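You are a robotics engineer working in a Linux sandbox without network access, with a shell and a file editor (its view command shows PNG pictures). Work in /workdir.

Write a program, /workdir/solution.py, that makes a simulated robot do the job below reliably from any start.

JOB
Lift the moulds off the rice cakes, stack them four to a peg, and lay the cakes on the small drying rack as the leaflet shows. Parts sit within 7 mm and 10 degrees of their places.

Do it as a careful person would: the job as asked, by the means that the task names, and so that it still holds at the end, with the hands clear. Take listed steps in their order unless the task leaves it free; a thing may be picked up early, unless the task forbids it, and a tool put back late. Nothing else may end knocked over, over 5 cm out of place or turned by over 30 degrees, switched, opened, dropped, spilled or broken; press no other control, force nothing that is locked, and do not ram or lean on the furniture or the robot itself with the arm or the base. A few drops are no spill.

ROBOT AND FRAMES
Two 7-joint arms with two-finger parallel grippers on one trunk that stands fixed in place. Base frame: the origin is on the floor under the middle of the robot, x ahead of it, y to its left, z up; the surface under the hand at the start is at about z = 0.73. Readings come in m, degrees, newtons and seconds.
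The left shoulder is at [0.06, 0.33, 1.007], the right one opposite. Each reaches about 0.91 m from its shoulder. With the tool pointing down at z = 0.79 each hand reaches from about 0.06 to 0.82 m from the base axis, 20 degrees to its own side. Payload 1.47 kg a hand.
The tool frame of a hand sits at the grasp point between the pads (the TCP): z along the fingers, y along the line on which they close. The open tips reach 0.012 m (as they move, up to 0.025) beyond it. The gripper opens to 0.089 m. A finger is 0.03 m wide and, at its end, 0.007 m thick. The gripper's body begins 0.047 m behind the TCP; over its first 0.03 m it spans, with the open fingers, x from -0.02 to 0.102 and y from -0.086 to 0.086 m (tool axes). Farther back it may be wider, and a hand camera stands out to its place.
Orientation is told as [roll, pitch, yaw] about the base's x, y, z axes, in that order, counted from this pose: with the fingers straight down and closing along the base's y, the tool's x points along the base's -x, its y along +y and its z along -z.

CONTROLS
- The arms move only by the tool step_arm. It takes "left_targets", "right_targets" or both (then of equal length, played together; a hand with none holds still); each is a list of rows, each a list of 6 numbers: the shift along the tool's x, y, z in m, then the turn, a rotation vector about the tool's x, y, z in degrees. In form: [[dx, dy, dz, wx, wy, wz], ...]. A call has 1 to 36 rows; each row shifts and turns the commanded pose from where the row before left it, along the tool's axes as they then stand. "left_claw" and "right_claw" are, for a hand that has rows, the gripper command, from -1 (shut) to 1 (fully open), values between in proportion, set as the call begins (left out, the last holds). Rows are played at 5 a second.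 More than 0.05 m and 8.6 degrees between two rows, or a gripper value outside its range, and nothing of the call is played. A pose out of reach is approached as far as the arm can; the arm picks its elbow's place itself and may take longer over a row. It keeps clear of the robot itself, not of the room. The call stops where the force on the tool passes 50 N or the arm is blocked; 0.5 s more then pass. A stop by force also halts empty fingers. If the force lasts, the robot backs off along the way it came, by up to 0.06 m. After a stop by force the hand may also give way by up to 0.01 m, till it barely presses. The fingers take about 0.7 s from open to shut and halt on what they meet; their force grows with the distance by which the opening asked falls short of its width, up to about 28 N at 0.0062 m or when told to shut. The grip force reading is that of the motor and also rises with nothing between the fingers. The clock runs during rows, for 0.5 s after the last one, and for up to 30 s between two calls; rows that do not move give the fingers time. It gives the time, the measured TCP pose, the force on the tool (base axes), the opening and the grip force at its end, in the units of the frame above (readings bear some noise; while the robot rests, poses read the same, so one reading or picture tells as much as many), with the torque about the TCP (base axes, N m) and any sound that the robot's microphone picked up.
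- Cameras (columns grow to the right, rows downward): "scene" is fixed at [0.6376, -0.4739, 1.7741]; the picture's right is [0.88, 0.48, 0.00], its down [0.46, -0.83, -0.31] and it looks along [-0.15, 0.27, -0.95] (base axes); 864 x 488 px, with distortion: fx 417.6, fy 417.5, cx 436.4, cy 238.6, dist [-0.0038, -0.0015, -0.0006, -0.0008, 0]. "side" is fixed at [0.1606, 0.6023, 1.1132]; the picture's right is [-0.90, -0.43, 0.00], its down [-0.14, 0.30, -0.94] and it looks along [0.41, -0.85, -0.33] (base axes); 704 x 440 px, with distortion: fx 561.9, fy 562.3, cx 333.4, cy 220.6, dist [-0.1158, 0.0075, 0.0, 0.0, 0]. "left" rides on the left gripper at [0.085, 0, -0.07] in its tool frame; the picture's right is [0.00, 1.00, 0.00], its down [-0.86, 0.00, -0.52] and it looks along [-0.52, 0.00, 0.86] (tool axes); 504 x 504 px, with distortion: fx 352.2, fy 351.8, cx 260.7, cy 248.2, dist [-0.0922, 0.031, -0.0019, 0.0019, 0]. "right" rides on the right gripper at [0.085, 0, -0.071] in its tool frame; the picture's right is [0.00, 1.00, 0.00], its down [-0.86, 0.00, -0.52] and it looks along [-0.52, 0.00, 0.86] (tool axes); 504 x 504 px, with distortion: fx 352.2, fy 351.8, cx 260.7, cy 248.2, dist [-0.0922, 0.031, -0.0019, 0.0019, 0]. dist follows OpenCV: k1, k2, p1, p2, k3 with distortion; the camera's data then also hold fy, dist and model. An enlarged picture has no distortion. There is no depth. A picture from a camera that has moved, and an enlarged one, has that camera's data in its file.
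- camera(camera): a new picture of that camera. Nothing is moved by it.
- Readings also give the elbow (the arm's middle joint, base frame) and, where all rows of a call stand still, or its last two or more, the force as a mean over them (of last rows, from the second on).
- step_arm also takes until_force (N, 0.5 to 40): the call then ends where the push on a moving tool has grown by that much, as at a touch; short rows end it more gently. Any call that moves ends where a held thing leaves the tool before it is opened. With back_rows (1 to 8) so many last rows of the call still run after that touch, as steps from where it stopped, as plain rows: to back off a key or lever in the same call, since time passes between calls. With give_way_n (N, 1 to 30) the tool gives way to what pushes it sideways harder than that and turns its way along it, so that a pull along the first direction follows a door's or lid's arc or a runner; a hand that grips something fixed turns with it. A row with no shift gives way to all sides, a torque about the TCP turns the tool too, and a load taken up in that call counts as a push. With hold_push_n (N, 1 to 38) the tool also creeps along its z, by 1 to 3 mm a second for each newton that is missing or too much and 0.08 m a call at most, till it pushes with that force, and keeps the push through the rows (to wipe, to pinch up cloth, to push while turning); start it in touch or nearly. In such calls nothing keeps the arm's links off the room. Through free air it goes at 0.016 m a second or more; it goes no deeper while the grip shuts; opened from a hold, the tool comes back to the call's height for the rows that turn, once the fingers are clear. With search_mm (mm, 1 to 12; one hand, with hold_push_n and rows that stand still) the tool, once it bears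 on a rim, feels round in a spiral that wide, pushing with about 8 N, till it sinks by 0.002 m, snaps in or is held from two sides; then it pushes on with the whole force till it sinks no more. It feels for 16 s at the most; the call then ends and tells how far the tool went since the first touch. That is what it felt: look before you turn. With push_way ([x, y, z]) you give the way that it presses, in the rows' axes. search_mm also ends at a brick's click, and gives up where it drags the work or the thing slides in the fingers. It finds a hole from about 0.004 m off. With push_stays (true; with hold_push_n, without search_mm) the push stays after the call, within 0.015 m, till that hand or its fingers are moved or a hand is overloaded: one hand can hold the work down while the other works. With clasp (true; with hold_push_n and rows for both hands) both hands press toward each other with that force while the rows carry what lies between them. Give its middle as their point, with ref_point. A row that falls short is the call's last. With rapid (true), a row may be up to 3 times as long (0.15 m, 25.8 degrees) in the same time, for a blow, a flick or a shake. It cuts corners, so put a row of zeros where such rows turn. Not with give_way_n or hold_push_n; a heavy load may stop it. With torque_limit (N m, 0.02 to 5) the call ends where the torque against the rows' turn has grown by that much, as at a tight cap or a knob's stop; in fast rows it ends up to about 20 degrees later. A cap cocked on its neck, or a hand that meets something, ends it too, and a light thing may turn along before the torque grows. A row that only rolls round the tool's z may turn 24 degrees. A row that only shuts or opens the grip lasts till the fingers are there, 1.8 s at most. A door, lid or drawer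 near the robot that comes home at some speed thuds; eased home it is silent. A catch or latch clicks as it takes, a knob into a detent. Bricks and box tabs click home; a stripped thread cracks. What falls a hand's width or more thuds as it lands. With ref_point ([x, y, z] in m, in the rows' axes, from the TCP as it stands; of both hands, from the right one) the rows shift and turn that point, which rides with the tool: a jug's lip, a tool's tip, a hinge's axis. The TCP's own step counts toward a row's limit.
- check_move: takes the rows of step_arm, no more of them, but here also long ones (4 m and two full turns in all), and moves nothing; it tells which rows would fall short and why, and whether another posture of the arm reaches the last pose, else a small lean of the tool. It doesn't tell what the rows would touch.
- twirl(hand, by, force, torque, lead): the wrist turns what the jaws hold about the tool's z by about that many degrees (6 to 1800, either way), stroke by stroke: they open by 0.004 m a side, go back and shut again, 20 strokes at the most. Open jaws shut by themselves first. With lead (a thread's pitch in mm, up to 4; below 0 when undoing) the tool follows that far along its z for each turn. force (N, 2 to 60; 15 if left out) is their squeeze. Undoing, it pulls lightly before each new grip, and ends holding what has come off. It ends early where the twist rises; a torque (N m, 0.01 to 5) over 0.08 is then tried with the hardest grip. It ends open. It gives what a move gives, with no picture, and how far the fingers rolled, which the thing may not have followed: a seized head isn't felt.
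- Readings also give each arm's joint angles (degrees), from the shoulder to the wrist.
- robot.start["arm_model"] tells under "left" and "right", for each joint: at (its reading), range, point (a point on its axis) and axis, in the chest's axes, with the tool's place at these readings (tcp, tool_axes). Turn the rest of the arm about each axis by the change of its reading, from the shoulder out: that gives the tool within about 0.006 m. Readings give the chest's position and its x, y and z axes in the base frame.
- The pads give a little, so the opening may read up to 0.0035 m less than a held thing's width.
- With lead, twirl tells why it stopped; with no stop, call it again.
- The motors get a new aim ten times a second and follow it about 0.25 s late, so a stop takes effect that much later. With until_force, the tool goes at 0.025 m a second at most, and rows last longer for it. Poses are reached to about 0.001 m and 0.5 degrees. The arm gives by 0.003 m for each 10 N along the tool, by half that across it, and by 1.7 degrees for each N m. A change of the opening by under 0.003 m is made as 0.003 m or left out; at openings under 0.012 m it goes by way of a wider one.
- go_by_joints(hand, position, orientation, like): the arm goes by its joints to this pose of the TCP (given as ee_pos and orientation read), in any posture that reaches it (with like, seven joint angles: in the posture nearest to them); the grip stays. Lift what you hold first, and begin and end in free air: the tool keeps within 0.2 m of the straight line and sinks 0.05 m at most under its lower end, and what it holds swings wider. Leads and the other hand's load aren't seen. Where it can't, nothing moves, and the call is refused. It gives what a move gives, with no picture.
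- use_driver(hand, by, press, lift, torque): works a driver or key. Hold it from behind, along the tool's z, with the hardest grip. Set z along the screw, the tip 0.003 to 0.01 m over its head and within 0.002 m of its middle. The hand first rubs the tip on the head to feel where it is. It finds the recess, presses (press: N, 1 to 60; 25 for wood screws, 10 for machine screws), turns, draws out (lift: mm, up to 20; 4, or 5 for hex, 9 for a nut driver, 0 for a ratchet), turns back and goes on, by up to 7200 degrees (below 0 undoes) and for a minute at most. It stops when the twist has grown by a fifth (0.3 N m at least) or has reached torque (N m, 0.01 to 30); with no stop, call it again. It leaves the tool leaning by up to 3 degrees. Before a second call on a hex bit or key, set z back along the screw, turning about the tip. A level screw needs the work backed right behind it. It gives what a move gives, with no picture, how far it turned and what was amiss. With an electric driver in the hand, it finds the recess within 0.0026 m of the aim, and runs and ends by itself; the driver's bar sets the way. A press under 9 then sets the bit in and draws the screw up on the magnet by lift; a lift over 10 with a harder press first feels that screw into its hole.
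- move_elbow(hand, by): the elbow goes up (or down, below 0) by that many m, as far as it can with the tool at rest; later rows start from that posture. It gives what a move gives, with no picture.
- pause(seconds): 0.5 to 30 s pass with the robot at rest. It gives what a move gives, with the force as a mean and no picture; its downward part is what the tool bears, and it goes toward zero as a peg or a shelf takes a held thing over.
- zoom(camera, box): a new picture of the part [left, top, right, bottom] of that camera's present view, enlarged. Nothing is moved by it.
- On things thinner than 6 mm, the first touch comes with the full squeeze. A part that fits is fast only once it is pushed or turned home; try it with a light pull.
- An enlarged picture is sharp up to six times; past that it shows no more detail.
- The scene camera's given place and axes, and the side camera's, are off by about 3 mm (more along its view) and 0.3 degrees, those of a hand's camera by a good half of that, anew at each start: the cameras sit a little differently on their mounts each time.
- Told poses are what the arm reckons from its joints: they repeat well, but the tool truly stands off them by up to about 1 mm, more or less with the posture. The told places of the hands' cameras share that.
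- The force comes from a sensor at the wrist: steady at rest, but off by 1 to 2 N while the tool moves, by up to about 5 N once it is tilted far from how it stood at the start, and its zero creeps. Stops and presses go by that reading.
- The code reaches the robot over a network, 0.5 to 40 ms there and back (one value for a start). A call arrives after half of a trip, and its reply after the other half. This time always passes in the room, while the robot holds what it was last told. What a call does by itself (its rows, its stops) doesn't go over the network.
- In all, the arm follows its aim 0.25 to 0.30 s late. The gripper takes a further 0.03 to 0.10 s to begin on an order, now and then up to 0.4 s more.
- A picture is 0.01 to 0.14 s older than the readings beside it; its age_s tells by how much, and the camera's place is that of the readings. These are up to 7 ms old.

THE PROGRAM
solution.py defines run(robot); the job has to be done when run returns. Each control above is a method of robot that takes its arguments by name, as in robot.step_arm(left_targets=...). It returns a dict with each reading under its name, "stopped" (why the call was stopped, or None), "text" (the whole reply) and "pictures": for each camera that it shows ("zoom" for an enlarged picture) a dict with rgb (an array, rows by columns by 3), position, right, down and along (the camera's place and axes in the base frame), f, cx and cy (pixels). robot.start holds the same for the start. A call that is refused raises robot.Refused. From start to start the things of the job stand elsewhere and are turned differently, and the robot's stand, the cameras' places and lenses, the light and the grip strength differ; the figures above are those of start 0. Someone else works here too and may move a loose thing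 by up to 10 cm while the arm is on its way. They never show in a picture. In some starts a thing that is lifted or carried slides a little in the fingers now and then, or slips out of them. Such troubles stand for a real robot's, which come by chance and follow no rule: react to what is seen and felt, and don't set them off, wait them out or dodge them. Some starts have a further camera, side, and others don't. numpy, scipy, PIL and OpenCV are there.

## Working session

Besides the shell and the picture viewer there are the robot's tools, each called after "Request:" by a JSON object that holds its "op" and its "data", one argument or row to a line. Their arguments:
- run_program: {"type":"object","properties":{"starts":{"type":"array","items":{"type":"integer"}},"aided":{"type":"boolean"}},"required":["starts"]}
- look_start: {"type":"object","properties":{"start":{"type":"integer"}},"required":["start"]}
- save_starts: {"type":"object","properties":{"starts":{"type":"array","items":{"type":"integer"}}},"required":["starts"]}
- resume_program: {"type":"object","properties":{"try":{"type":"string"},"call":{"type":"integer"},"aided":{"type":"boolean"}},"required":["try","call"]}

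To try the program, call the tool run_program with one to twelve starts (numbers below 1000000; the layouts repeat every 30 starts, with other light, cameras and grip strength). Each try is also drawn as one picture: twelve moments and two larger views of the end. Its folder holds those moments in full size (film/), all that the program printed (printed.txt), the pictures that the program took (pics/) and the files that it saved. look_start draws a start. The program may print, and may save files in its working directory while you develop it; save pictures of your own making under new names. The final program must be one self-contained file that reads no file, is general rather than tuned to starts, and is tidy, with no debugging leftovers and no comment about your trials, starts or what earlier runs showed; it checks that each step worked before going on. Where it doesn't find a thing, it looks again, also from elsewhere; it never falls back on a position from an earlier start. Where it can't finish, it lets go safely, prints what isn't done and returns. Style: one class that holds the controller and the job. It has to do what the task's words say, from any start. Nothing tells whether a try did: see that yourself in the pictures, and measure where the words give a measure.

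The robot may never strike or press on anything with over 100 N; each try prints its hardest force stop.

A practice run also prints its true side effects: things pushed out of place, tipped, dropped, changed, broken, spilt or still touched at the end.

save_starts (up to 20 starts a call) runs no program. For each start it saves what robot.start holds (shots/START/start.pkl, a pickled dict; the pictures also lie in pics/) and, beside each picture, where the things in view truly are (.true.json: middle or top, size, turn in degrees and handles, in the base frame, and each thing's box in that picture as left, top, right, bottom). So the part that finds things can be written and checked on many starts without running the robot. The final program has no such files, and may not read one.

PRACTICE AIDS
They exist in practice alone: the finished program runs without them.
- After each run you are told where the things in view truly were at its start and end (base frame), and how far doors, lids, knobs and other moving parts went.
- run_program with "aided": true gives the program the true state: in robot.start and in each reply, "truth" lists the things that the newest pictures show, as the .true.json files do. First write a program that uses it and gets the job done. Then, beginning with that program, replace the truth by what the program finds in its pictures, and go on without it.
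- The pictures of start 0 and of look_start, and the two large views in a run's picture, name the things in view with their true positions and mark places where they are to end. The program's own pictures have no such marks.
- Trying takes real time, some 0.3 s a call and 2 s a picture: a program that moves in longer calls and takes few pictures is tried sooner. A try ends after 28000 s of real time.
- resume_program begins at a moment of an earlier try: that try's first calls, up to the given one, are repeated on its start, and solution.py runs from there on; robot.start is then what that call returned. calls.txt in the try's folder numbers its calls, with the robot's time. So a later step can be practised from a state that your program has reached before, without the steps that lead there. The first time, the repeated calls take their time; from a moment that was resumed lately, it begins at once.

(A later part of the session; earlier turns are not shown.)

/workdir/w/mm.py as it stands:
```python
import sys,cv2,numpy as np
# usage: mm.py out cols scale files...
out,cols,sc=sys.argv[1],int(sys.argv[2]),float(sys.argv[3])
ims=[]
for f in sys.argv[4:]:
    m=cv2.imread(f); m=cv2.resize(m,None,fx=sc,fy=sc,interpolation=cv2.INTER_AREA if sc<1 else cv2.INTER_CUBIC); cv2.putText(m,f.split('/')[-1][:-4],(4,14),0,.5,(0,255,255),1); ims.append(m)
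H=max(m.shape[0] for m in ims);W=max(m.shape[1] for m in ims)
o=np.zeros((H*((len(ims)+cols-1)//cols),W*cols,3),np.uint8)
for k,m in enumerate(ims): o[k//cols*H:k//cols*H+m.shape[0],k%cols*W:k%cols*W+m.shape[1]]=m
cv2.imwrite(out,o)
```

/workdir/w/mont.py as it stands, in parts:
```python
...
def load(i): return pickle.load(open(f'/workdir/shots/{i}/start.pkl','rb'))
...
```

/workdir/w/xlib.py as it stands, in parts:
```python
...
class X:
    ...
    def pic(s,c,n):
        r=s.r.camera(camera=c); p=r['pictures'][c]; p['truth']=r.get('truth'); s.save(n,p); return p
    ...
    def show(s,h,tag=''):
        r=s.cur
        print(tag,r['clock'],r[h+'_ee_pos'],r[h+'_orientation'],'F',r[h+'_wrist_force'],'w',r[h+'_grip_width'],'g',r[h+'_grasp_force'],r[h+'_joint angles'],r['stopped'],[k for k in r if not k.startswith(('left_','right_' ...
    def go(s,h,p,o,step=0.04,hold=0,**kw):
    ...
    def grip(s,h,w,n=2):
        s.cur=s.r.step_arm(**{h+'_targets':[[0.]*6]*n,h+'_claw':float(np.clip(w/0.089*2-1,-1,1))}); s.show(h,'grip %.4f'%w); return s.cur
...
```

View /workdir/w/a.png

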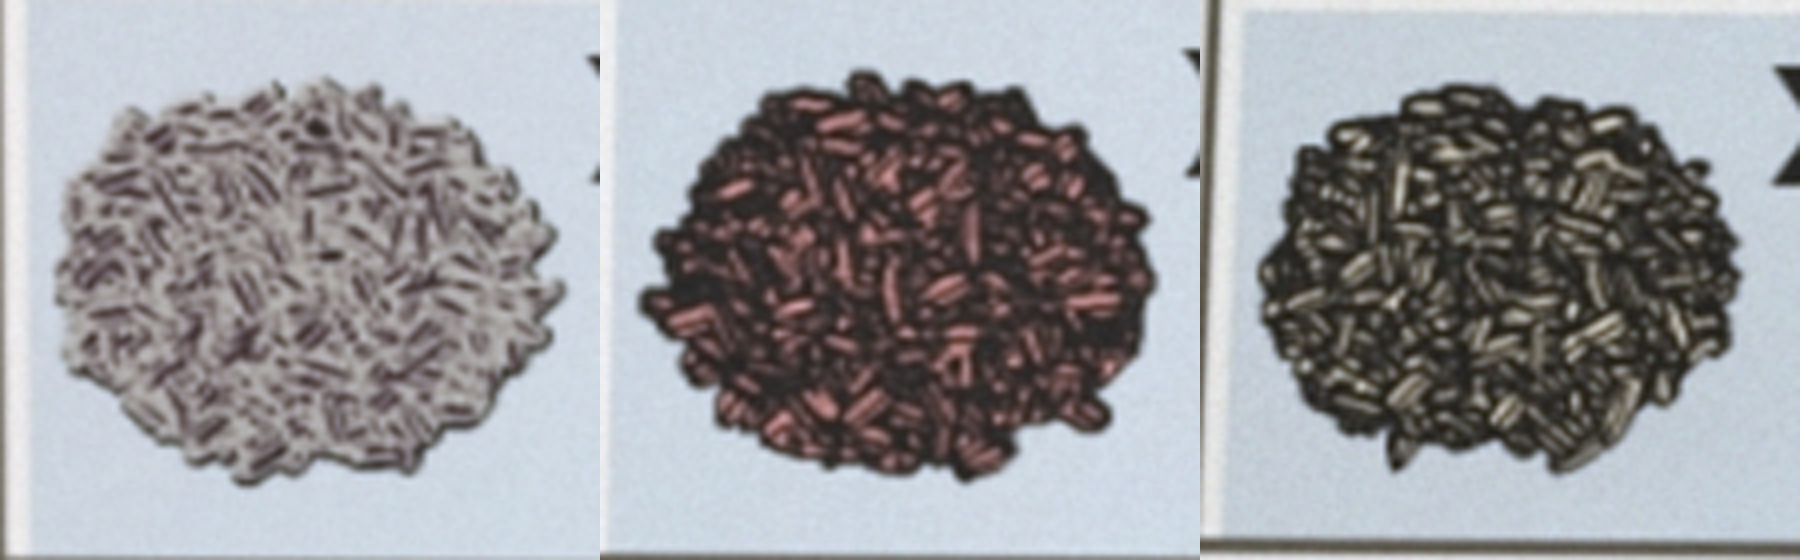

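```bash
cd /workdir; cat > w/geo.py <<'E'
import pickle,numpy as np,cv2
def L(f): return pickle.load(open(f,'rb'))
def proj(p,P):
    d=np.asarray(P,float)-p['position']; z=d@p['along']; x=d@p['right']/z; y=d@p['down']/z
    k=p.get('dist',None)
    if k is not None:
        r2=x*x+y*y; a=1+k[0]*r2+k[1]*r2*r2
        x,y=x*a+2*k[2]*x*y+k[3]*(r2+2*x*x), y*a+k[2]*(r2+2*y*y)+2*k[3]*x*y
    return np.stack([p['cx']+p['f']*x,p['cy']+p.get('fy',p['f'])*y],-1)
def ray(p,u,v):
    K=np.array([[p['f'],0,p['cx']],[0,p.get('fy',p['f']),p['cy']],[0,0,1]])
    x=cv2.undistortPoints(np.array([[[u,v]]],float),K,np.array(p.get('dist',np.zeros(5)),float))[0,0]
    d=p['right']*x[0]+p['down']*x[1]+p['along'];return p['position'],d/np.linalg.norm(d)
def tri(*rs):
    A=sum(np.eye(3)-np.outer(d,d) for o,d in rs);b=sum((np.eye(3)-np.outer(d,d))@o for o,d in rs);return np.linalg.solve(A,b)
def onz(p,u,v,z):
    o,d=ray(p,u,v); return o+d*(z-o[2])/d[2]
def ortho(p,c,yaw,z,half,res):
    a=np.radians(yaw); ex=np.array([np.cos(a),np.sin(a)]); ey=np.array([-ex[1],ex[0]])
    g=np.arange(-half,half+res/2,res); X,Y=np.meshgrid(g,-g)
    P=np.dstack([c[0]+X*ex[0]+Y*ey[0],c[1]+X*ex[1]+Y*ey[1],np.full_like(X,z)])
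    uv=proj(p,P).astype(np.float32)
    return cv2.remap(p['rgb'],uv[...,0],uv[...,1],cv2.INTER_CUBIC)
def grid(im,half,res,step=0.05):
    im=im.copy()
    for t in np.arange(-round(half/step)*step,half+1e-9,step):
        k=int(round((t+half)/res))
        if 0<=k<im.shape[0]:
            im[k,::4]=(255,255,0); im[::4,k]=(255,255,0)
    return im
E
python3 - <<'E'
import sys; sys.path.insert(0,'w')
from geo import *
d='runs/006_start0/'
# leaflet plan: homography from three visible corners + peg symmetric
p=L(d+'l0z.pkl'); im=p['rgb']
big=cv2.resize(im,None,fx=3,fy=3,interpolation=cv2.INTER_CUBIC)
cv2.imwrite('w/a.png',np.clip(big[...,::-1]*1.7,0,255).astype(np.uint8))
o=[]
for n in ('r0','r2'):
    p=L(d+n+'.pkl'); o.append(grid(ortho(p,(0.646,-0.18),90,0.752,0.18,0.0004),0.18,0.0004))
cv2.imwrite('w/b.png',np.hstack(o)[...,::-1])
E
```

```text
(no output)
```

View /workdir/w/b.png

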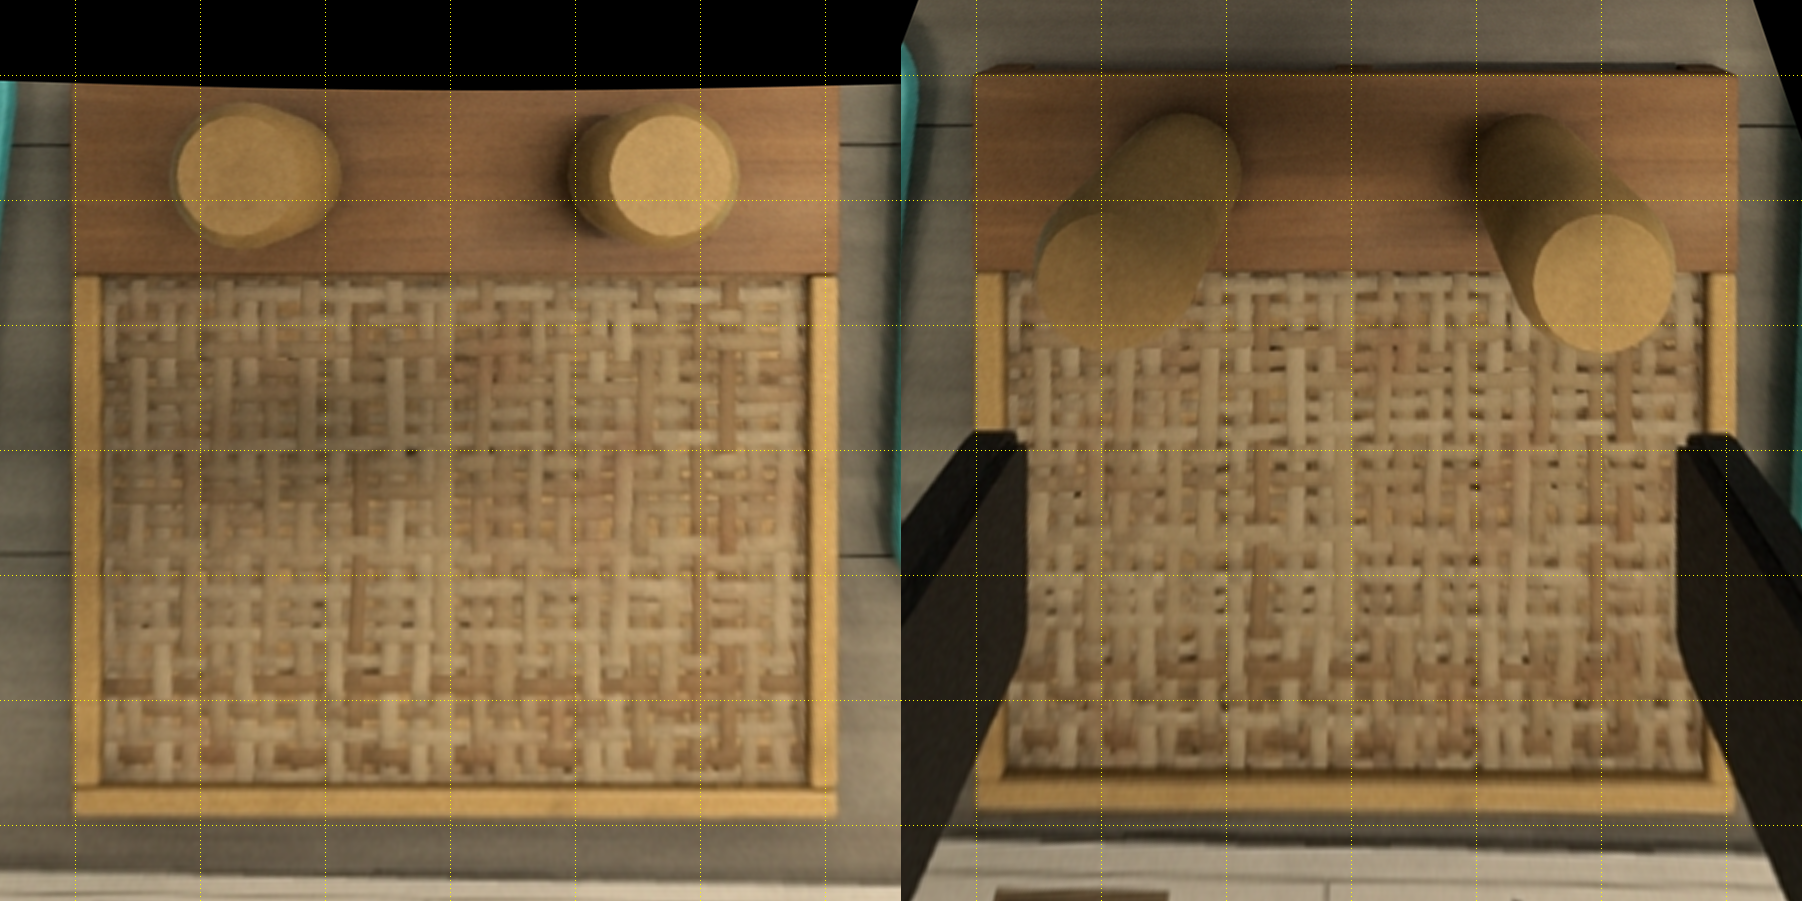

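```bash
cd /workdir; python3 - <<'E'
import sys; sys.path.insert(0,'w')
from geo import *
from scipy.ndimage import map_coordinates
from scipy.optimize import least_squares
d='runs/006_start0/'
im=L(d+'l0z.pkl')['rgb'].astype(float); g=im.mean(2)
def edge_line(p0,p1,w=6):
    p0=np.array(p0,float);p1=np.array(p1,float);t=(p1-p0)/np.linalg.norm(p1-p0);n=np.array([-t[1],t[0]]);pts=[]
    for s in np.linspace(.05,.95,40):
        c=p0+(p1-p0)*s; o=np.arange(-w,w,.1); q=c+o[:,None]*n; v=map_coordinates(g,[q[:,1],q[:,0]],order=3); pts.append(q[np.argmin(v)])
    pts=np.array(pts);m=pts.mean(0);n=np.linalg.svd(pts-m)[2][1];return np.r_[n,-n@m]
top=edge_line((78,66),(500,71),3);left=edge_line((78,66),(72,481),3);bot=edge_line((72,481),(500,484),3);brd=edge_line((74,368),(500,372),3)
def X(a,b): c=np.cross(a,b);return c[:2]/c[2]
print(X(top,left),X(bot,left),X(brd,left))
def circ(c,r,mode):
    pts=[]
    for a in np.linspace(0,2*np.pi,120,endpoint=False):
        o=np.arange(r-5,r+5,.1);q=np.array(c)+o[:,None]*[np.cos(a),np.sin(a)];v=map_coordinates(g,[q[:,1],q[:,0]],order=3)
        pts.append(q[np.argmin(v) if mode==0 else np.argmax(mode*np.gradient(v))])
    e=cv2.fitEllipse(np.array(pts,np.float32));return e
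for c in ((192,426),(388,427)):
    print('peg top',circ(c,26,0),'\n ring',circ(c,42,1))
# cakes: maximise disc-vs-surround contrast
def cake(c,sign):
    best=None;yy,xx=np.mgrid[:504,:504]
    def sc(c):
        r=np.hypot(xx-c[0],yy-c[1]); wi=np.clip(37.5-r,0,1); return -sign*(wi*g).sum()/wi.sum()
    from scipy.optimize import minimize
    return minimize(sc,c,method='Nelder-Mead',options=dict(initial_simplex=np.array(c)+[[0,0],[2,0],[0,2]])).x
C=[[cake((x-k*2,y),s) for x in (149,244,340,436)] for k,(y,s) in enumerate(((131,-1),(225,-1),(320,1)))]
print(np.round(C,1))
# rectify using the real plane of the leaflet: unknown normal -> make corners square, ring round
p=L(d+'l0z.pkl')
def back(u,n):
    v=np.array([(u[0]-p['cx'])/p['f'],(u[1]-p['cy'])/p['f'],1]); return v/(v@n)
A,B=X(top,left),X(bot,left); R=np.array([1,0,-500.]);A2,B2=X(top,R),X(bot,R)
def res(q):
    n=np.array([q[0],q[1],1]); u=lambda v:v/np.linalg.norm(v)
    t=u(back(A2,n)-back(A,n));b=u(back(B2,n)-back(B,n));l=u(back(B,n)-back(A,n))
    return [t@l,b@l, 0.2*(q[1]-q1)]
nw=np.array([0.88,0,-0.47]);nc=np.array([nw@p['right'],nw@p['down'],nw@p['along']]);nc/=nc[2];q1=nc[1];print(nc)
q=least_squares(res,nc[:2]).x;print(q);n=np.array([q[0],q[1],1])
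O=back(A,n);ey=back(B,n)-O;D=np.linalg.norm(ey);ey/=D;ex=back(A2,n)-O;ex-=ey*(ex@ey);ex/=np.linalg.norm(ex)
f=lambda u:np.array([(back(u,n)-O)@ex,(back(u,n)-O)@ey])/D
pg=[f(circ(c,26,0)[0]) for c in ((192,426),(388,427))];mid=(pg[0][0]+pg[1][0])/2
print('width/depth',2*mid)
for Dm in (0.296,):
    F=lambda u:np.round((f(u)-[mid,.5])*Dm*1000,1)
    print('pegs',[F(circ(c,26,0)[0]) for c in ((192,426),(388,427))],'board',F(X(brd,left)))
    for r in C: print([tuple(map(float,F(c))) for c in r])
E
```

```text
[77.84747305 66.12603729] [ 72.26898099 479.65490988] [ 73.77128766 368.2901936 ]
peg top ((191.58401489257812, 424.9061279296875), (54.302982330322266, 54.43633270263672), 86.94664001464844) 
 ring ((191.5424346923828, 424.9045715332031), (84.44696807861328, 86.02921295166016), 52.69007873535156)
peg top ((387.8992919921875, 426.463134765625), (54.02082824707031, 54.455711364746094), 127.01535034179688) 
 ring ((387.82891845703125, 426.4394836425781), (84.51615905761719, 85.40228271484375), 49.11054229736328)
[[[147.1 130.3]
  [242.8 131.5]
  [338.8 132.2]
  [434.8 133.2]]

 [[146.3 224.5]
  [242.7 224.9]
  [338.7 226.1]
  [434.5 227.5]]

 [[144.6 318.6]
  [241.  319.4]
  [337.6 320.4]
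  [433.5 321.3]]]
[-8.76243233e-04  9.80173738e-02  1.00000000e+00]
[-0.0218659   0.09419721]
width/depth 1.0227167955511698
pegs [array([-68.7, 109.1]), array([ 68.7, 109.4])] board [-151.4   69.7]
[(-101.6, -101.6), (-33.6, -101.4), (34.7, -101.6), (103.3, -101.6)]
[(-101.6, -33.3), (-33.5, -33.6), (34.5, -33.4), (102.5, -33.0)]
[(-102.2, 34.1), (-34.4, 34.1), (33.6, 34.4), (101.3, 34.5)]
```

```bash
cd /workdir; cat w/xlib.py > solution.py; cat >> solution.py <<'E'
def run(robot):
    x=X(robot); h='right'
    def touch(p,w,z0,yaw=0,tag=''):
        x.grip(h,w); x.go(h,[p[0],p[1],z0+0.05],[0,0,yaw]); x.go(h,[p[0],p[1],z0],[0,0,yaw],hold=2)
        x.go(h,[p[0],p[1],z0-0.03],[0,0,yaw],step=0.001,until_force=3); x.cur=robot.pause(seconds=0.5); x.show(h,'TOUCH '+tag)
        x.go(h,[p[0],p[1],z0+0.07],[0,0,yaw])
    touch([0.44,-0.30],0.089,0.76,0,'table89')
    touch([0.44,-0.30],0.066,0.76,0,'table66')
    touch([0.44,-0.30],0.05,0.76,0,'table50')
    x.go(h,[0.46,-0.30,0.88],[0,0,0]); x.go(h,[0.68,-0.2,0.88],[0,0,0])
    touch([0.68,-0.2],0.05,0.785,0,'mat50')
    x.go(h,[0.68,-0.2,0.9],[0,0,0])
    x.grip(h,0.066)
    c=[0.533,-0.43]
    x.go(h,c+[0.88],[0,0,38]); x.go(h,c+[0.80],[0,0,38],hold=2); x.pic(h,'a0')
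    x.go(h,c+[0.757],[0,0,38],step=0.01,hold=2); x.pic(h,'a1')
    for w in (0.052,0.051,0.050,0.049,0.048,0.047,0.046,0.045):
        x.grip(h,0.058); x.grip(h,w,4)
        if x.cur[h+'_grasp_force']>2: break
    x.pic(h,'a2')
    x.go(h,c+[0.79],[0,0,38],step=0.01,hold=3); p=x.pic(h,'a3'); print([t for t in p['truth'] if 'pink' in t['name']])
    x.go(h,c+[0.7575],[0,0,38],step=0.01,hold=3); x.grip(h,0.066); x.go(h,c+[0.86],[0,0,38]);x.pic(h,'a4')
E
```

```text
(no output)
```

Request:
{"op": "run_program", "data": {
  "starts": [0],
  "aided": true
}}

```text
start 0: the program ran to its end; ended at 74 s after 54 calls; force stops 0; side effects: none; picture: runs/007_start0/film.png
truly, at the start (base frame, m): small drying rack middle [0.646, -0.18, 0.776], turned 90.0 degrees; white rice cake middle [0.477, 0.159, 0.742], turned -92.0 degrees; pink rice cake middle [0.474, 0.073, 0.742], turned -25.0 degrees; black rice cake middle [0.563, 0.156, 0.742], turned 42.0 degrees; deep ring mould middle [0.563, 0.156, 0.74], turned -92.0 degrees; white rice cake middle [0.56, 0.07, 0.742], turned 109.0 degrees; deep ring mould middle [0.56, 0.07, 0.74], turned -92.0 degrees; pink rice cake middle [0.649, 0.152, 0.742], turned 176.0 degrees; deep ring mould middle [0.649, 0.152, 0.74], turned -92.0 degrees; black rice cake middle [0.646, 0.067, 0.742], turned -117.0 degrees; deep ring mould middle [0.646, 0.067, 0.74], turned -92.0 degrees; pink rice cake middle [0.533, -0.43, 0.742], turned -55.0 degrees; white rice cake middle [0.522, -0.515, 0.742], turned 12.0 degrees; white rice cake middle [0.618, -0.441, 0.742], turned 79.0 degrees; deep ring mould middle [0.618, -0.441, 0.74], turned -97.0 degrees; black rice cake middle [0.608, -0.526, 0.742],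 turned 146.0 degrees
truly, at the end (base frame, m): small drying rack middle [0.607, -0.191, 0.776], turned 90.0 degrees; white rice cake middle [0.477, 0.159, 0.742], turned -92.0 degrees; pink rice cake middle [0.474, 0.073, 0.742], turned -25.0 degrees; black rice cake middle [0.563, 0.156, 0.742], turned 42.0 degrees; deep ring mould middle [0.563, 0.156, 0.74], turned -92.0 degrees; white rice cake middle [0.56, 0.07, 0.742], turned 109.0 degrees; deep ring mould middle [0.56, 0.07, 0.74], turned -92.0 degrees; pink rice cake middle [0.649, 0.152, 0.742], turned 176.0 degrees; deep ring mould middle [0.649, 0.152, 0.74], turned -92.0 degrees; black rice cake middle [0.646, 0.067, 0.742], turned -117.0 degrees; deep ring mould middle [0.646, 0.067, 0.74], turned -92.0 degrees; pink rice cake middle [0.533, -0.43, 0.742], turned -56.0 degrees; white rice cake middle [0.522, -0.515, 0.742], turned 12.0 degrees; white rice cake middle [0.618, -0.441, 0.742], turned 79.0 degrees; deep ring mould middle [0.618, -0.441, 0.74], turned -97.0 degrees; black rice cake middle [0.608, -0.526, 0.742], turned 146.0 degrees
 98.7] None ["right joints allow a turn about the tool's z of"]
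grip 0.0480 61.4 [0.5329, -0.4297, 0.7563] [0.0, 0.1, 38.1] F [0.1, 0.0, 0.0] w 0.0484 g 0.2 [-140.2, -37.5, 127.4, 122.6, 45.7, 42.4, 98.6] stopped in row 4 (right hand): the held thing left the tool; the commanded pose is now the measured one ["right joints allow a turn about the tool's z of", 'stopped in row 4 (right hand)']
grip 0.0580 62.5 [0.5329, -0.4297, 0.7563] [0.0, 0.1, 38.1] F [0.2, 0.1, 0.3] w 0.058 g 0.1 [-140.2, -37.5, 127.4, 122.6, 45.7, 42.4, 98.6] None ["right joints allow a turn about the tool's z of"]
grip 0.0470 64.3 [0.533, -0.4296, 0.7566] [0.0, 0.1, 38.1] F [0.1, 0.2, 0.8] w 0.0463 g 1.8 [-140.1, -37.5, 127.4, 122.6, 45.7, 42.4, 98.6] None ["right joints allow a turn about the tool's z of"]
grip 0.0580 65.5 [0.533, -0.4296, 0.7566] [0.0, 0.1, 38.1] F [0.1, 0.1, 0.3] w 0.058 g 0.1 [-140.1, -37.5, 127.4, 122.6, 45.7, 42.4, 98.6] None ["right joints allow a turn about the tool's z of"]
grip 0.0460 67.2 [0.5329, -0.4296, 0.757] [0.0, 0.1, 38.1] F [0.1, 0.3, 1.2] w 0.0456 g 2.5 [-140.0, -37.4, 127.3, 122.6, 45.7, 42.4, 98.6] None ["right joints allow a turn about the tool's z of"]
go [ 0.533 -0.43   0.79 ] [0, 0, 38] 2.4s 69.2 [0.5326, -0.4298, 0.7886] [0.0, 0.1, 38.1] F [0.2, 0.2, 0.0] w 0.0456 g 1.5 [-136.1, -34.2, 122.0, 122.8, 41.7, 45.7, 101.0] None ["right joints allow a turn about the tool's z of"]
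[{'name': 'pink rice cake', 'centre': [0.474, 0.073, 0.742], 'size': [0.05, 0.05, 0.018], 'yaw': -25.0, 'tilt': 0, 'foot_top_z': [0.733, 0.75]}, {'name': 'pink rice cake', 'centre': [0.649, 0.152, 0.742], 'size': [0.05, 0.05, 0.018], 'yaw': 176.0, 'tilt': 0, 'foot_top_z': [0.733, 0.75]}, {'name': 'pink rice cake', 'centre': [0.533, -0.43, 0.773], 'size': [0.05, 0.05, 0.018], 'yaw': -56.0, 'tilt': 0, 'foot_top_z': [0.765, 0.782]}]
go [ 0.533  -0.43    0.7575] [0, 0, 38] 2.7s 71.2 [0.5334, -0.43, 0.7578] [0.0, 0.1, 38.1] F [0.2, -0.1, 0.0] w 0.0456 g 1.1 [-140.1, -37.3, 127.3, 122.5, 45.4, 42.5, 98.8] None ["right joints allow a turn about the tool's z of"]
grip 0.0660 72.4 [0.5335, -0.43, 0.7578] [0.0, 0.1, 38.1] F [0.1, -0.1, 0.1] w 0.0659 g 0.0 [-140.1, -37.3, 127.3, 122.5, 45.4, 42.5, 98.8] None ["right joints allow a turn about the tool's z of"]
go [ 0.533 -0.43   0.86 ] [0, 0, 38] 2.1s 73.5 [0.5317, -0.4303, 0.86] [-0.1, 0.0, 38.1] F [0.0, -0.2, 0.2] w 0.0659 g 0.0 [-127.6, -26.1, 111.3, 121.6, 31.0, 52.6, 107.7] None ["right joints allow a turn about the tool's z of"]
```

```bash
cd /workdir; d=runs/007_start0; sed -e 's/\["right joints allow a turn about the tool.s z of"\]//' $d/printed.txt | sed -E 's/\[-?[0-9.]+(, -?[0-9.]+){6}\]//' | cut -c1-260 | head -48; python3 w/mm.py w/a.png 3 1 $d/a{0,1,2,3,4}.png
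```

```text
grip 0.0890 1.0 [0.4496, -0.4568, 1.0164] [0.0, 0.0, 0.0] F [0.1, 0.0, 0.0] w 0.0888 g 0.1  None 
go [ 0.44 -0.3   0.81] [0, 0, 0] 1.8s 3.0 [0.4388, -0.2997, 0.8098] [-0.1, 0.2, -0.1] F [0.2, 0.0, 0.2] w 0.0888 g 0.1  None 
go [ 0.44 -0.3   0.76] [0, 0, 0] 1.2s 4.3 [0.4413, -0.3007, 0.7603] [0.0, 0.0, 0.0] F [0.0, 0.0, 0.1] w 0.0888 g 0.0  None 
go [ 0.44 -0.3   0.73] [0, 0, 0] 3.6s 8.9 [0.4414, -0.3006, 0.7424] [0.0, 0.0, 0.0] F [0.1, 0.1, 0.4] w 0.0888 g 0.1  stopped in row 20 (right hand): the force on the tool changed by as much as was asked; the commanded pose now lies on the row's line, as far a
TOUCH table89 9.9 [0.4413, -0.3006, 0.7424] [0.0, 0.0, 0.0] F [0.2, 0.0, 0.4] w 0.0888 g 0.1  None []
go [ 0.44 -0.3   0.83] [0, 0, 0] 1.3s 11.1 [0.4395, -0.2997, 0.8302] [0.0, -0.2, -0.1] F [-0.6, -0.3, -0.1] w 0.0888 g 0.0  None 
grip 0.0660 12.2 [0.4394, -0.2993, 0.8303] [0.0, -0.2, -0.1] F [0.2, 0.0, 0.2] w 0.0659 g 0.2  None 
go [ 0.44 -0.3   0.81] [0, 0, 0] 0.7s 13.0 [0.4407, -0.3004, 0.8094] [0.0, -0.1, -0.1] F [0.5, -0.5, 0.8] w 0.0659 g 0.1  None 
go [ 0.44 -0.3   0.76] [0, 0, 0] 1.3s 14.3 [0.4392, -0.2997, 0.7604] [0.1, 0.0, 0.4] F [0.3, -0.3, 0.0] w 0.0659 g 0.0  None 
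go [ 0.44 -0.3   0.73] [0, 0, 0] 2.9s 17.3 [0.4398, -0.3002, 0.7498] [0.1, 0.0, 0.4] F [0.4, -0.2, 0.4] w 0.0659 g 0.0  stopped in row 12 (right hand): the force on the tool changed by as much as was asked; the commanded pose now lies on the row's line, as far
TOUCH table66 18.4 [0.4398, -0.3001, 0.7499] [0.1, 0.0, 0.4] F [0.4, -0.2, 0.4] w 0.0659 g 0.0  None []
go [ 0.44 -0.3   0.83] [0, 0, 0] 1.3s 19.5 [0.4398, -0.2994, 0.8302] [0.1, -0.1, -0.1] F [0.0, -0.3, -0.1] w 0.0659 g 0.0  None 
grip 0.0500 20.7 [0.44, -0.2994, 0.8302] [0.1, -0.1, -0.1] F [0.1, -0.3, 0.0] w 0.05 g 0.0  None 
go [ 0.44 -0.3   0.81] [0, 0, 0] 0.8s 21.4 [0.4392, -0.3002, 0.8101] [0.1, 0.0, -0.2] F [0.1, 0.0, -0.2] w 0.05 g 0.1  None 
go [ 0.44 -0.3   0.76] [0, 0, 0] 1.5s 22.8 [0.4403, -0.3005, 0.7591] [-0.2, 0.4, -0.1] F [0.2, -0.1, 0.0] w 0.05 g 0.0  None 
go [ 0.44 -0.3   0.73] [0, 0, 0] 2.1s 25.0 [0.4403, -0.3003, 0.7534] [-0.2, 0.4, -0.1] F [0.4, -0.5, 0.7] w 0.05 g 0.0  stopped in row 8 (right hand): the force on the tool changed by as much as was asked; the commanded pose now lies on the row's line, as far 
TOUCH table50 26.0 [0.4403, -0.3003, 0.7534] [-0.2, 0.4, -0.1] F [0.4, -0.5, 0.9] w 0.05 g 0.0  None []
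go [ 0.44 -0.3   0.83] [0, 0, 0] 1.1s 26.9 [0.4396, -0.301, 0.8298] [0.1, -0.3, 0.3] F [0.2, -0.8, 0.2] w 0.05 g 0.1  None 
go [ 0.46 -0.3   0.88] [0, 0, 0] 0.9s 27.9 [0.4599, -0.3, 0.8801] [0.1, -0.1, -0.2] F [0.1, -0.3, 0.0] w 0.05 g 0.1  None 
go [ 0.68 -0.2   0.88] [0, 0, 0] 2.2s 29.9 [0.6802, -0.1988, 0.8787] [-0.2, 0.4, 0.2] F [0.6, -0.1, 0.7] w 0.05 g 0.0  None 
grip 0.0500 30.8 [0.6799, -0.1988, 0.8789] [-0.1, 0.2, 0.3] F [0.1, -0.2, 0.3] w 0.05 g 0.0  None 
go [ 0.68  -0.2    0.835] [0, 0, 0] 2.0s 31.8 [0.6805, -0.2001, 0.8356] [-0.1, 0.0, -0.2] F [0.3, 0.2, 0.8] w 0.05 g 0.1  None 
go [ 0.68  -0.2    0.785] [0, 0, 0] 1.2s 33.2 [0.6799, -0.2001, 0.7845] [0.1, -0.1, -0.3] F [0.1, -0.2, 0.3] w 0.05 g 0.0  None 
go [ 0.68  -0.2    0.755] [0, 0, 0] 4.1s 37.9 [0.6798, -0.2, 0.7668] [0.0, 0.0, 0.2] F [0.0, 0.2, 1.0] w 0.05 g 0.3  stopped in row 21 (right hand): the force on the tool changed by as much as was asked; the commanded pose now lies on the row's line, as far al
TOUCH mat50 38.9 [0.6798, -0.2, 0.7668] [0.0, -0.1, 0.2] F [0.0, 0.2, 0.7] w 0.05 g 0.0  None []
go [ 0.68  -0.2    0.855] [0, 0, 0] 1.3s 40.0 [0.6797, -0.1999, 0.8557] [0.1, -0.2, 0.2] F [0.3, -0.1, 0.2] w 0.05 g 0.0  None 
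go [ 0.68 -0.2   0.9 ] [0, 0, 0] 0.9s 41.0 [0.6801, -0.2005, 0.8993] [0.0, -0.1, -0.3] F [0.2, -0.2, 0.0] w 0.05 g 0.0  None 
grip 0.0660 42.2 [0.6803, -0.2001, 0.8996] [-0.1, 0.1, -0.3] F [0.2, 0.1, 0.4] w 0.0659 g 0.1  None 
go [ 0.533 -0.43   0.88 ] [0, 0, 38] 2.0s 44.2 [0.5328, -0.4307, 0.8794] [0.2, -0.1, 38.0] F [-0.3, -0.7, 0.3] w 0.0659 g 0.0  None 
go [ 0.533 -0.43   0.8  ] [0, 0, 38] 2.5s 45.6 [0.5337, -0.4298, 0.7999] [0.0, 0.1, 38.1] F [-0.2, -0.1, 0.1] w 0.0659 g 0.1  None 
go [ 0.533 -0.43   0.757] [0, 0, 38] 1.9s 47.6 [0.5325, -0.4297, 0.7564] [0.0, 0.1, 38.1] F [0.2, 0.0, 0.3] w 0.0659 g 0.0  None 
grip 0.0580 49.0 [0.5326, -0.4296, 0.7573] [0.0, 0.1, 38.1] F [0.2, 0.1, 0.2] w 0.058 g 0.0  None 
grip 0.0520 50.5 [0.5326, -0.4296, 0.7573] [0.0, 0.1, 38.1] F [0.0, 0.1, 0.2] w 0.0519 g 0.1  None 
grip 0.0580 51.7 [0.5326, -0.4296, 0.7573] [0.0, 0.1, 38.1] F [0.1, 0.0, 0.1] w 0.058 g 0.1  None 
grip 0.0510 53.3 [0.5326, -0.4296, 0.7573] [0.0, 0.1, 38.1] F [0.1, 0.0, 0.2] w 0.0508 g 0.1  None 
grip 0.0580 54.4 [0.5326, -0.4296, 0.7573] [0.0, 0.1, 38.1] F [0.1, 0.1, 0.2] w 0.058 g 0.0  None 
grip 0.0500 56.0 [0.5326, -0.4296, 0.7573] [0.0, 0.1, 38.1] F [0.2, 0.0, 0.1] w 0.05 g 0.0  None 
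grip 0.0580 57.1 [0.5326, -0.4296, 0.7573] [0.0, 0.1, 38.1] F [0.2, 0.0, 0.1] w 0.058 g 0.0  None 
grip 0.0490 58.7 [0.5326, -0.4296, 0.7573] [0.0, 0.1, 38.1] F [0.1, 0.0, 0.4] w 0.0491 g 0.7  None 
grip 0.0580 59.9 [0.5326, -0.4296, 0.7573] [0.0, 0.1, 38.1] F [0.1, 0.0, 0.2] w 0.058 g 0.0  None 
grip 0.0480 61.4 [0.5329, -0.4297, 0.7563] [0.0, 0.1, 38.1] F [0.1, 0.0, 0.0] w 0.0484 g 0.2  stopped in row 4 (right hand): the held thing left the tool; the commanded pose is now the measured one ["right joints allow a turn about the tool's z of", 'stopped i
grip 0.0580 62.5 [0.5329, -0.4297, 0.7563] [0.0, 0.1, 38.1] F [0.2, 0.1, 0.3] w 0.058 g 0.1  None 
grip 0.0470 64.3 [0.533, -0.4296, 0.7566] [0.0, 0.1, 38.1] F [0.1, 0.2, 0.8] w 0.0463 g 1.8  None 
grip 0.0580 65.5 [0.533, -0.4296, 0.7566] [0.0, 0.1, 38.1] F [0.1, 0.1, 0.3] w 0.058 g 0.1  None 
grip 0.0460 67.2 [0.5329, -0.4296, 0.757] [0.0, 0.1, 38.1] F [0.1, 0.3, 1.2] w 0.0456 g 2.5  None 
go [ 0.533 -0.43   0.79 ] [0, 0, 38] 2.4s 69.2 [0.5326, -0.4298, 0.7886] [0.0, 0.1, 38.1] F [0.2, 0.2, 0.0] w 0.0456 g 1.5  None 
[{'name': 'pink rice cake', 'centre': [0.474, 0.073, 0.742], 'size': [0.05, 0.05, 0.018], 'yaw': -25.0, 'tilt': 0, 'foot_top_z': [0.733, 0.75]}, {'name': 'pink rice cake', 'centre': [0.649, 0.152, 0.742], 'size': [0.05, 0.05, 0.018], 'yaw': 176.0, 'tilt': 0, '
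go [ 0.533  -0.43    0.7575] [0, 0, 38] 2.7s 71.2 [0.5334, -0.43, 0.7578] [0.0, 0.1, 38.1] F [0.2, -0.1, 0.0] w 0.0456 g 1.1  None 
```

View /workdir/w/a.png

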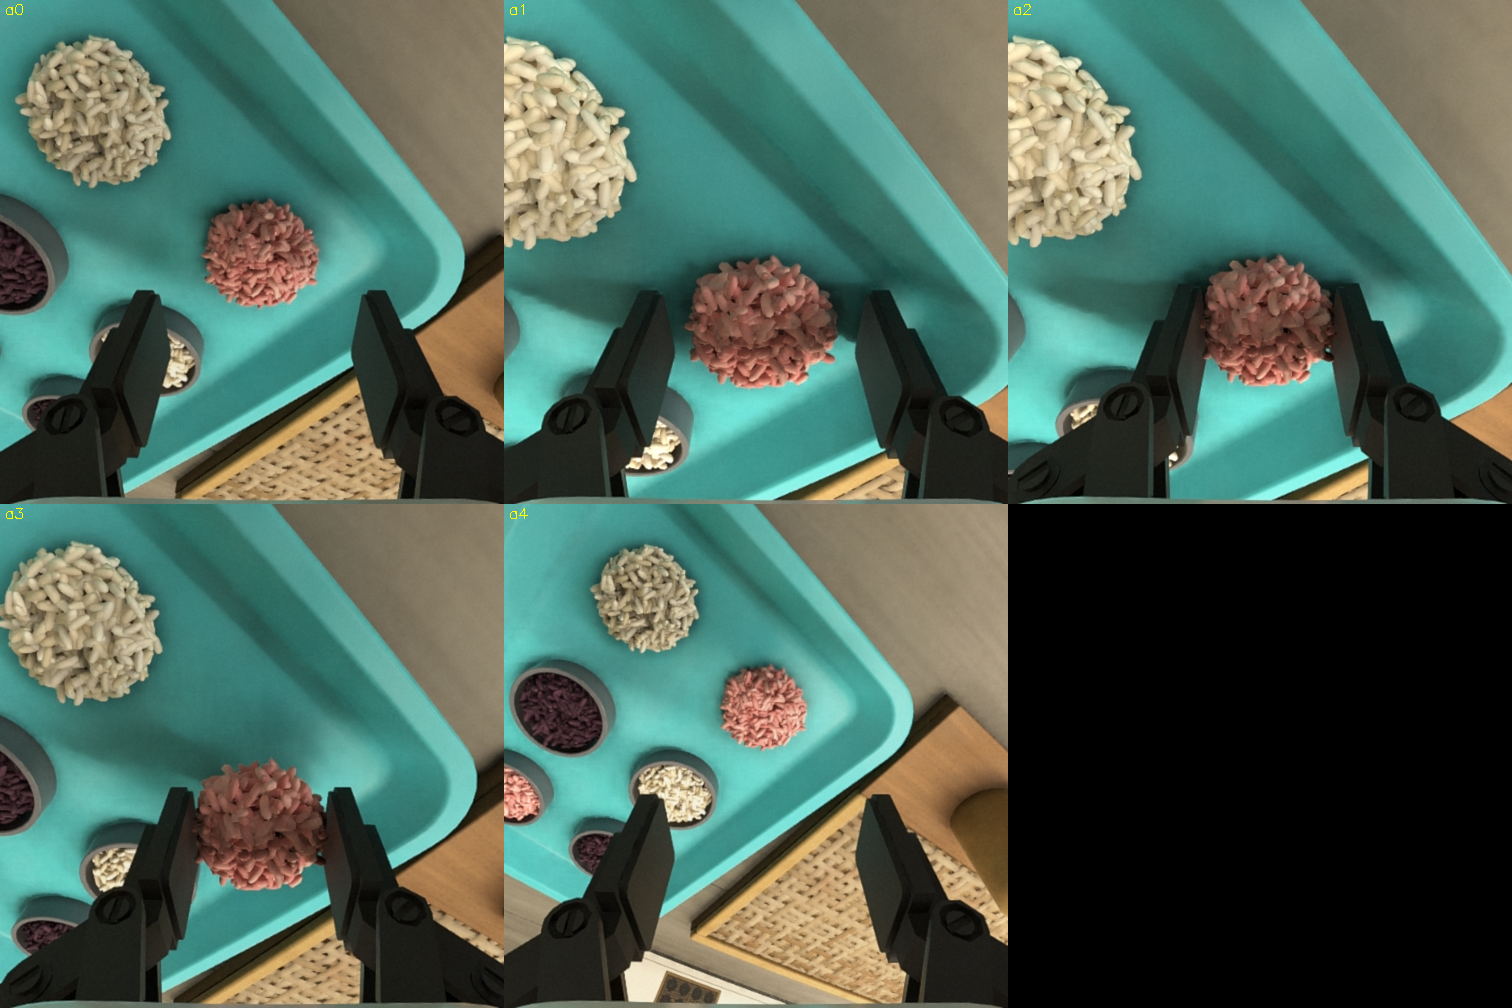

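View /workdir/runs/007_start0/film.png

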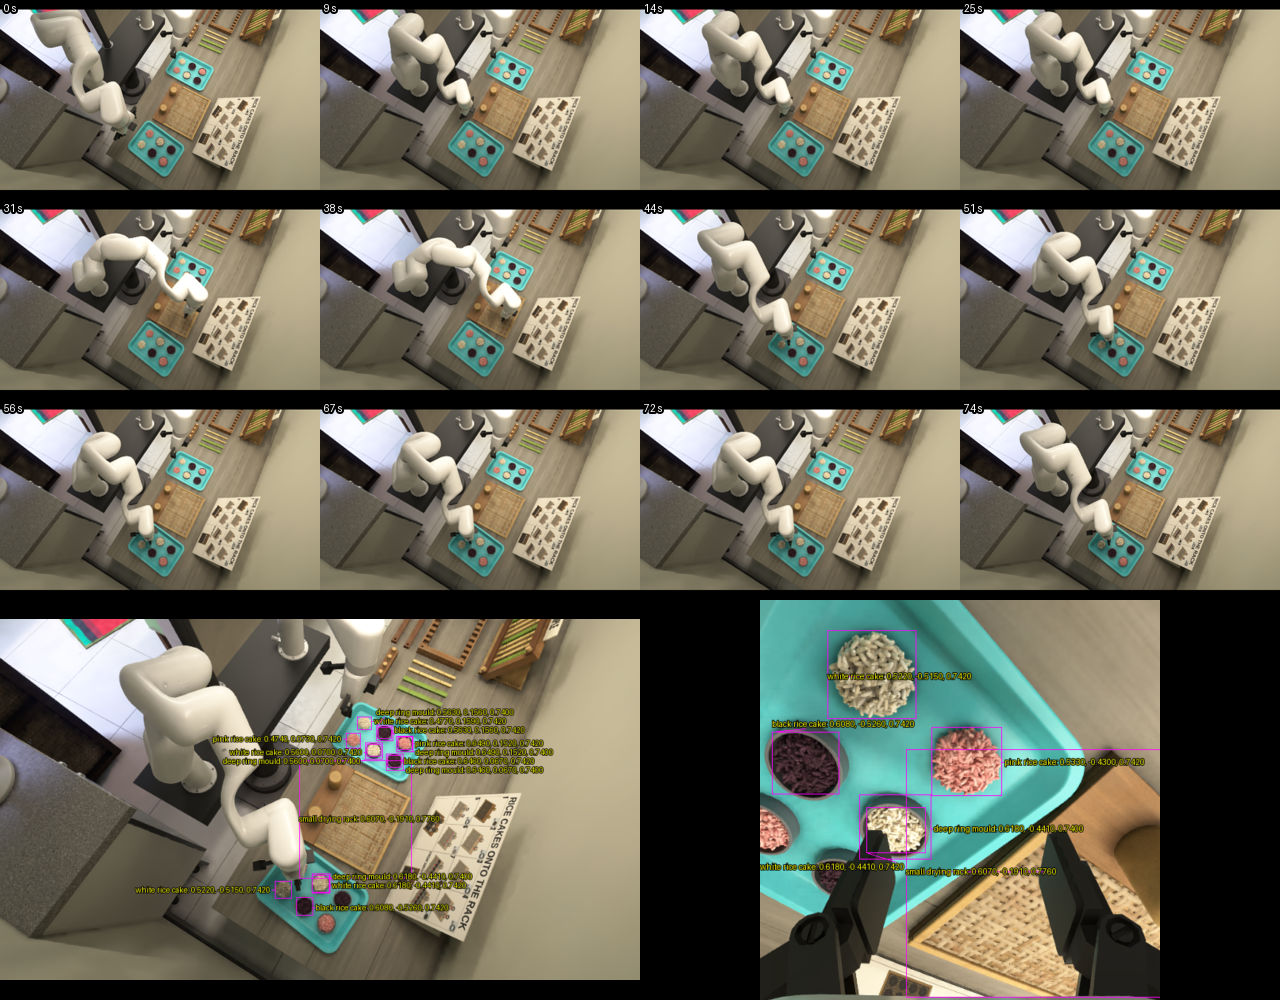

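```bash
cd /workdir; grep -o "stopped in row.*" runs/007_start0/printed.txt | sort | uniq | head
```

```text
stopped in row 12 (right hand): the force on the tool changed by as much as was asked; the commanded pose now lies on the row's line, as far along as the tool got ["right joints allow a turn about the tool's z of", 'stopped in row 12 (right hand)']
stopped in row 20 (right hand): the force on the tool changed by as much as was asked; the commanded pose now lies on the row's line, as far along as the tool got ["right joints allow a turn about the tool's z of", 'stopped in row 20 (right hand)']
stopped in row 21 (right hand): the force on the tool changed by as much as was asked; the commanded pose now lies on the row's line, as far along as the tool got ["right joints allow a turn about the tool's z of", 'stopped in row 21 (right hand)']
stopped in row 4 (right hand): the held thing left the tool; the commanded pose is now the measured one ["right joints allow a turn about the tool's z of", 'stopped in row 4 (right hand)']
stopped in row 8 (right hand): the force on the tool changed by as much as was asked; the commanded pose now lies on the row's line, as far along as the tool got ["right joints allow a turn about the tool's z of", 'stopped in row 8 (right hand)']
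```

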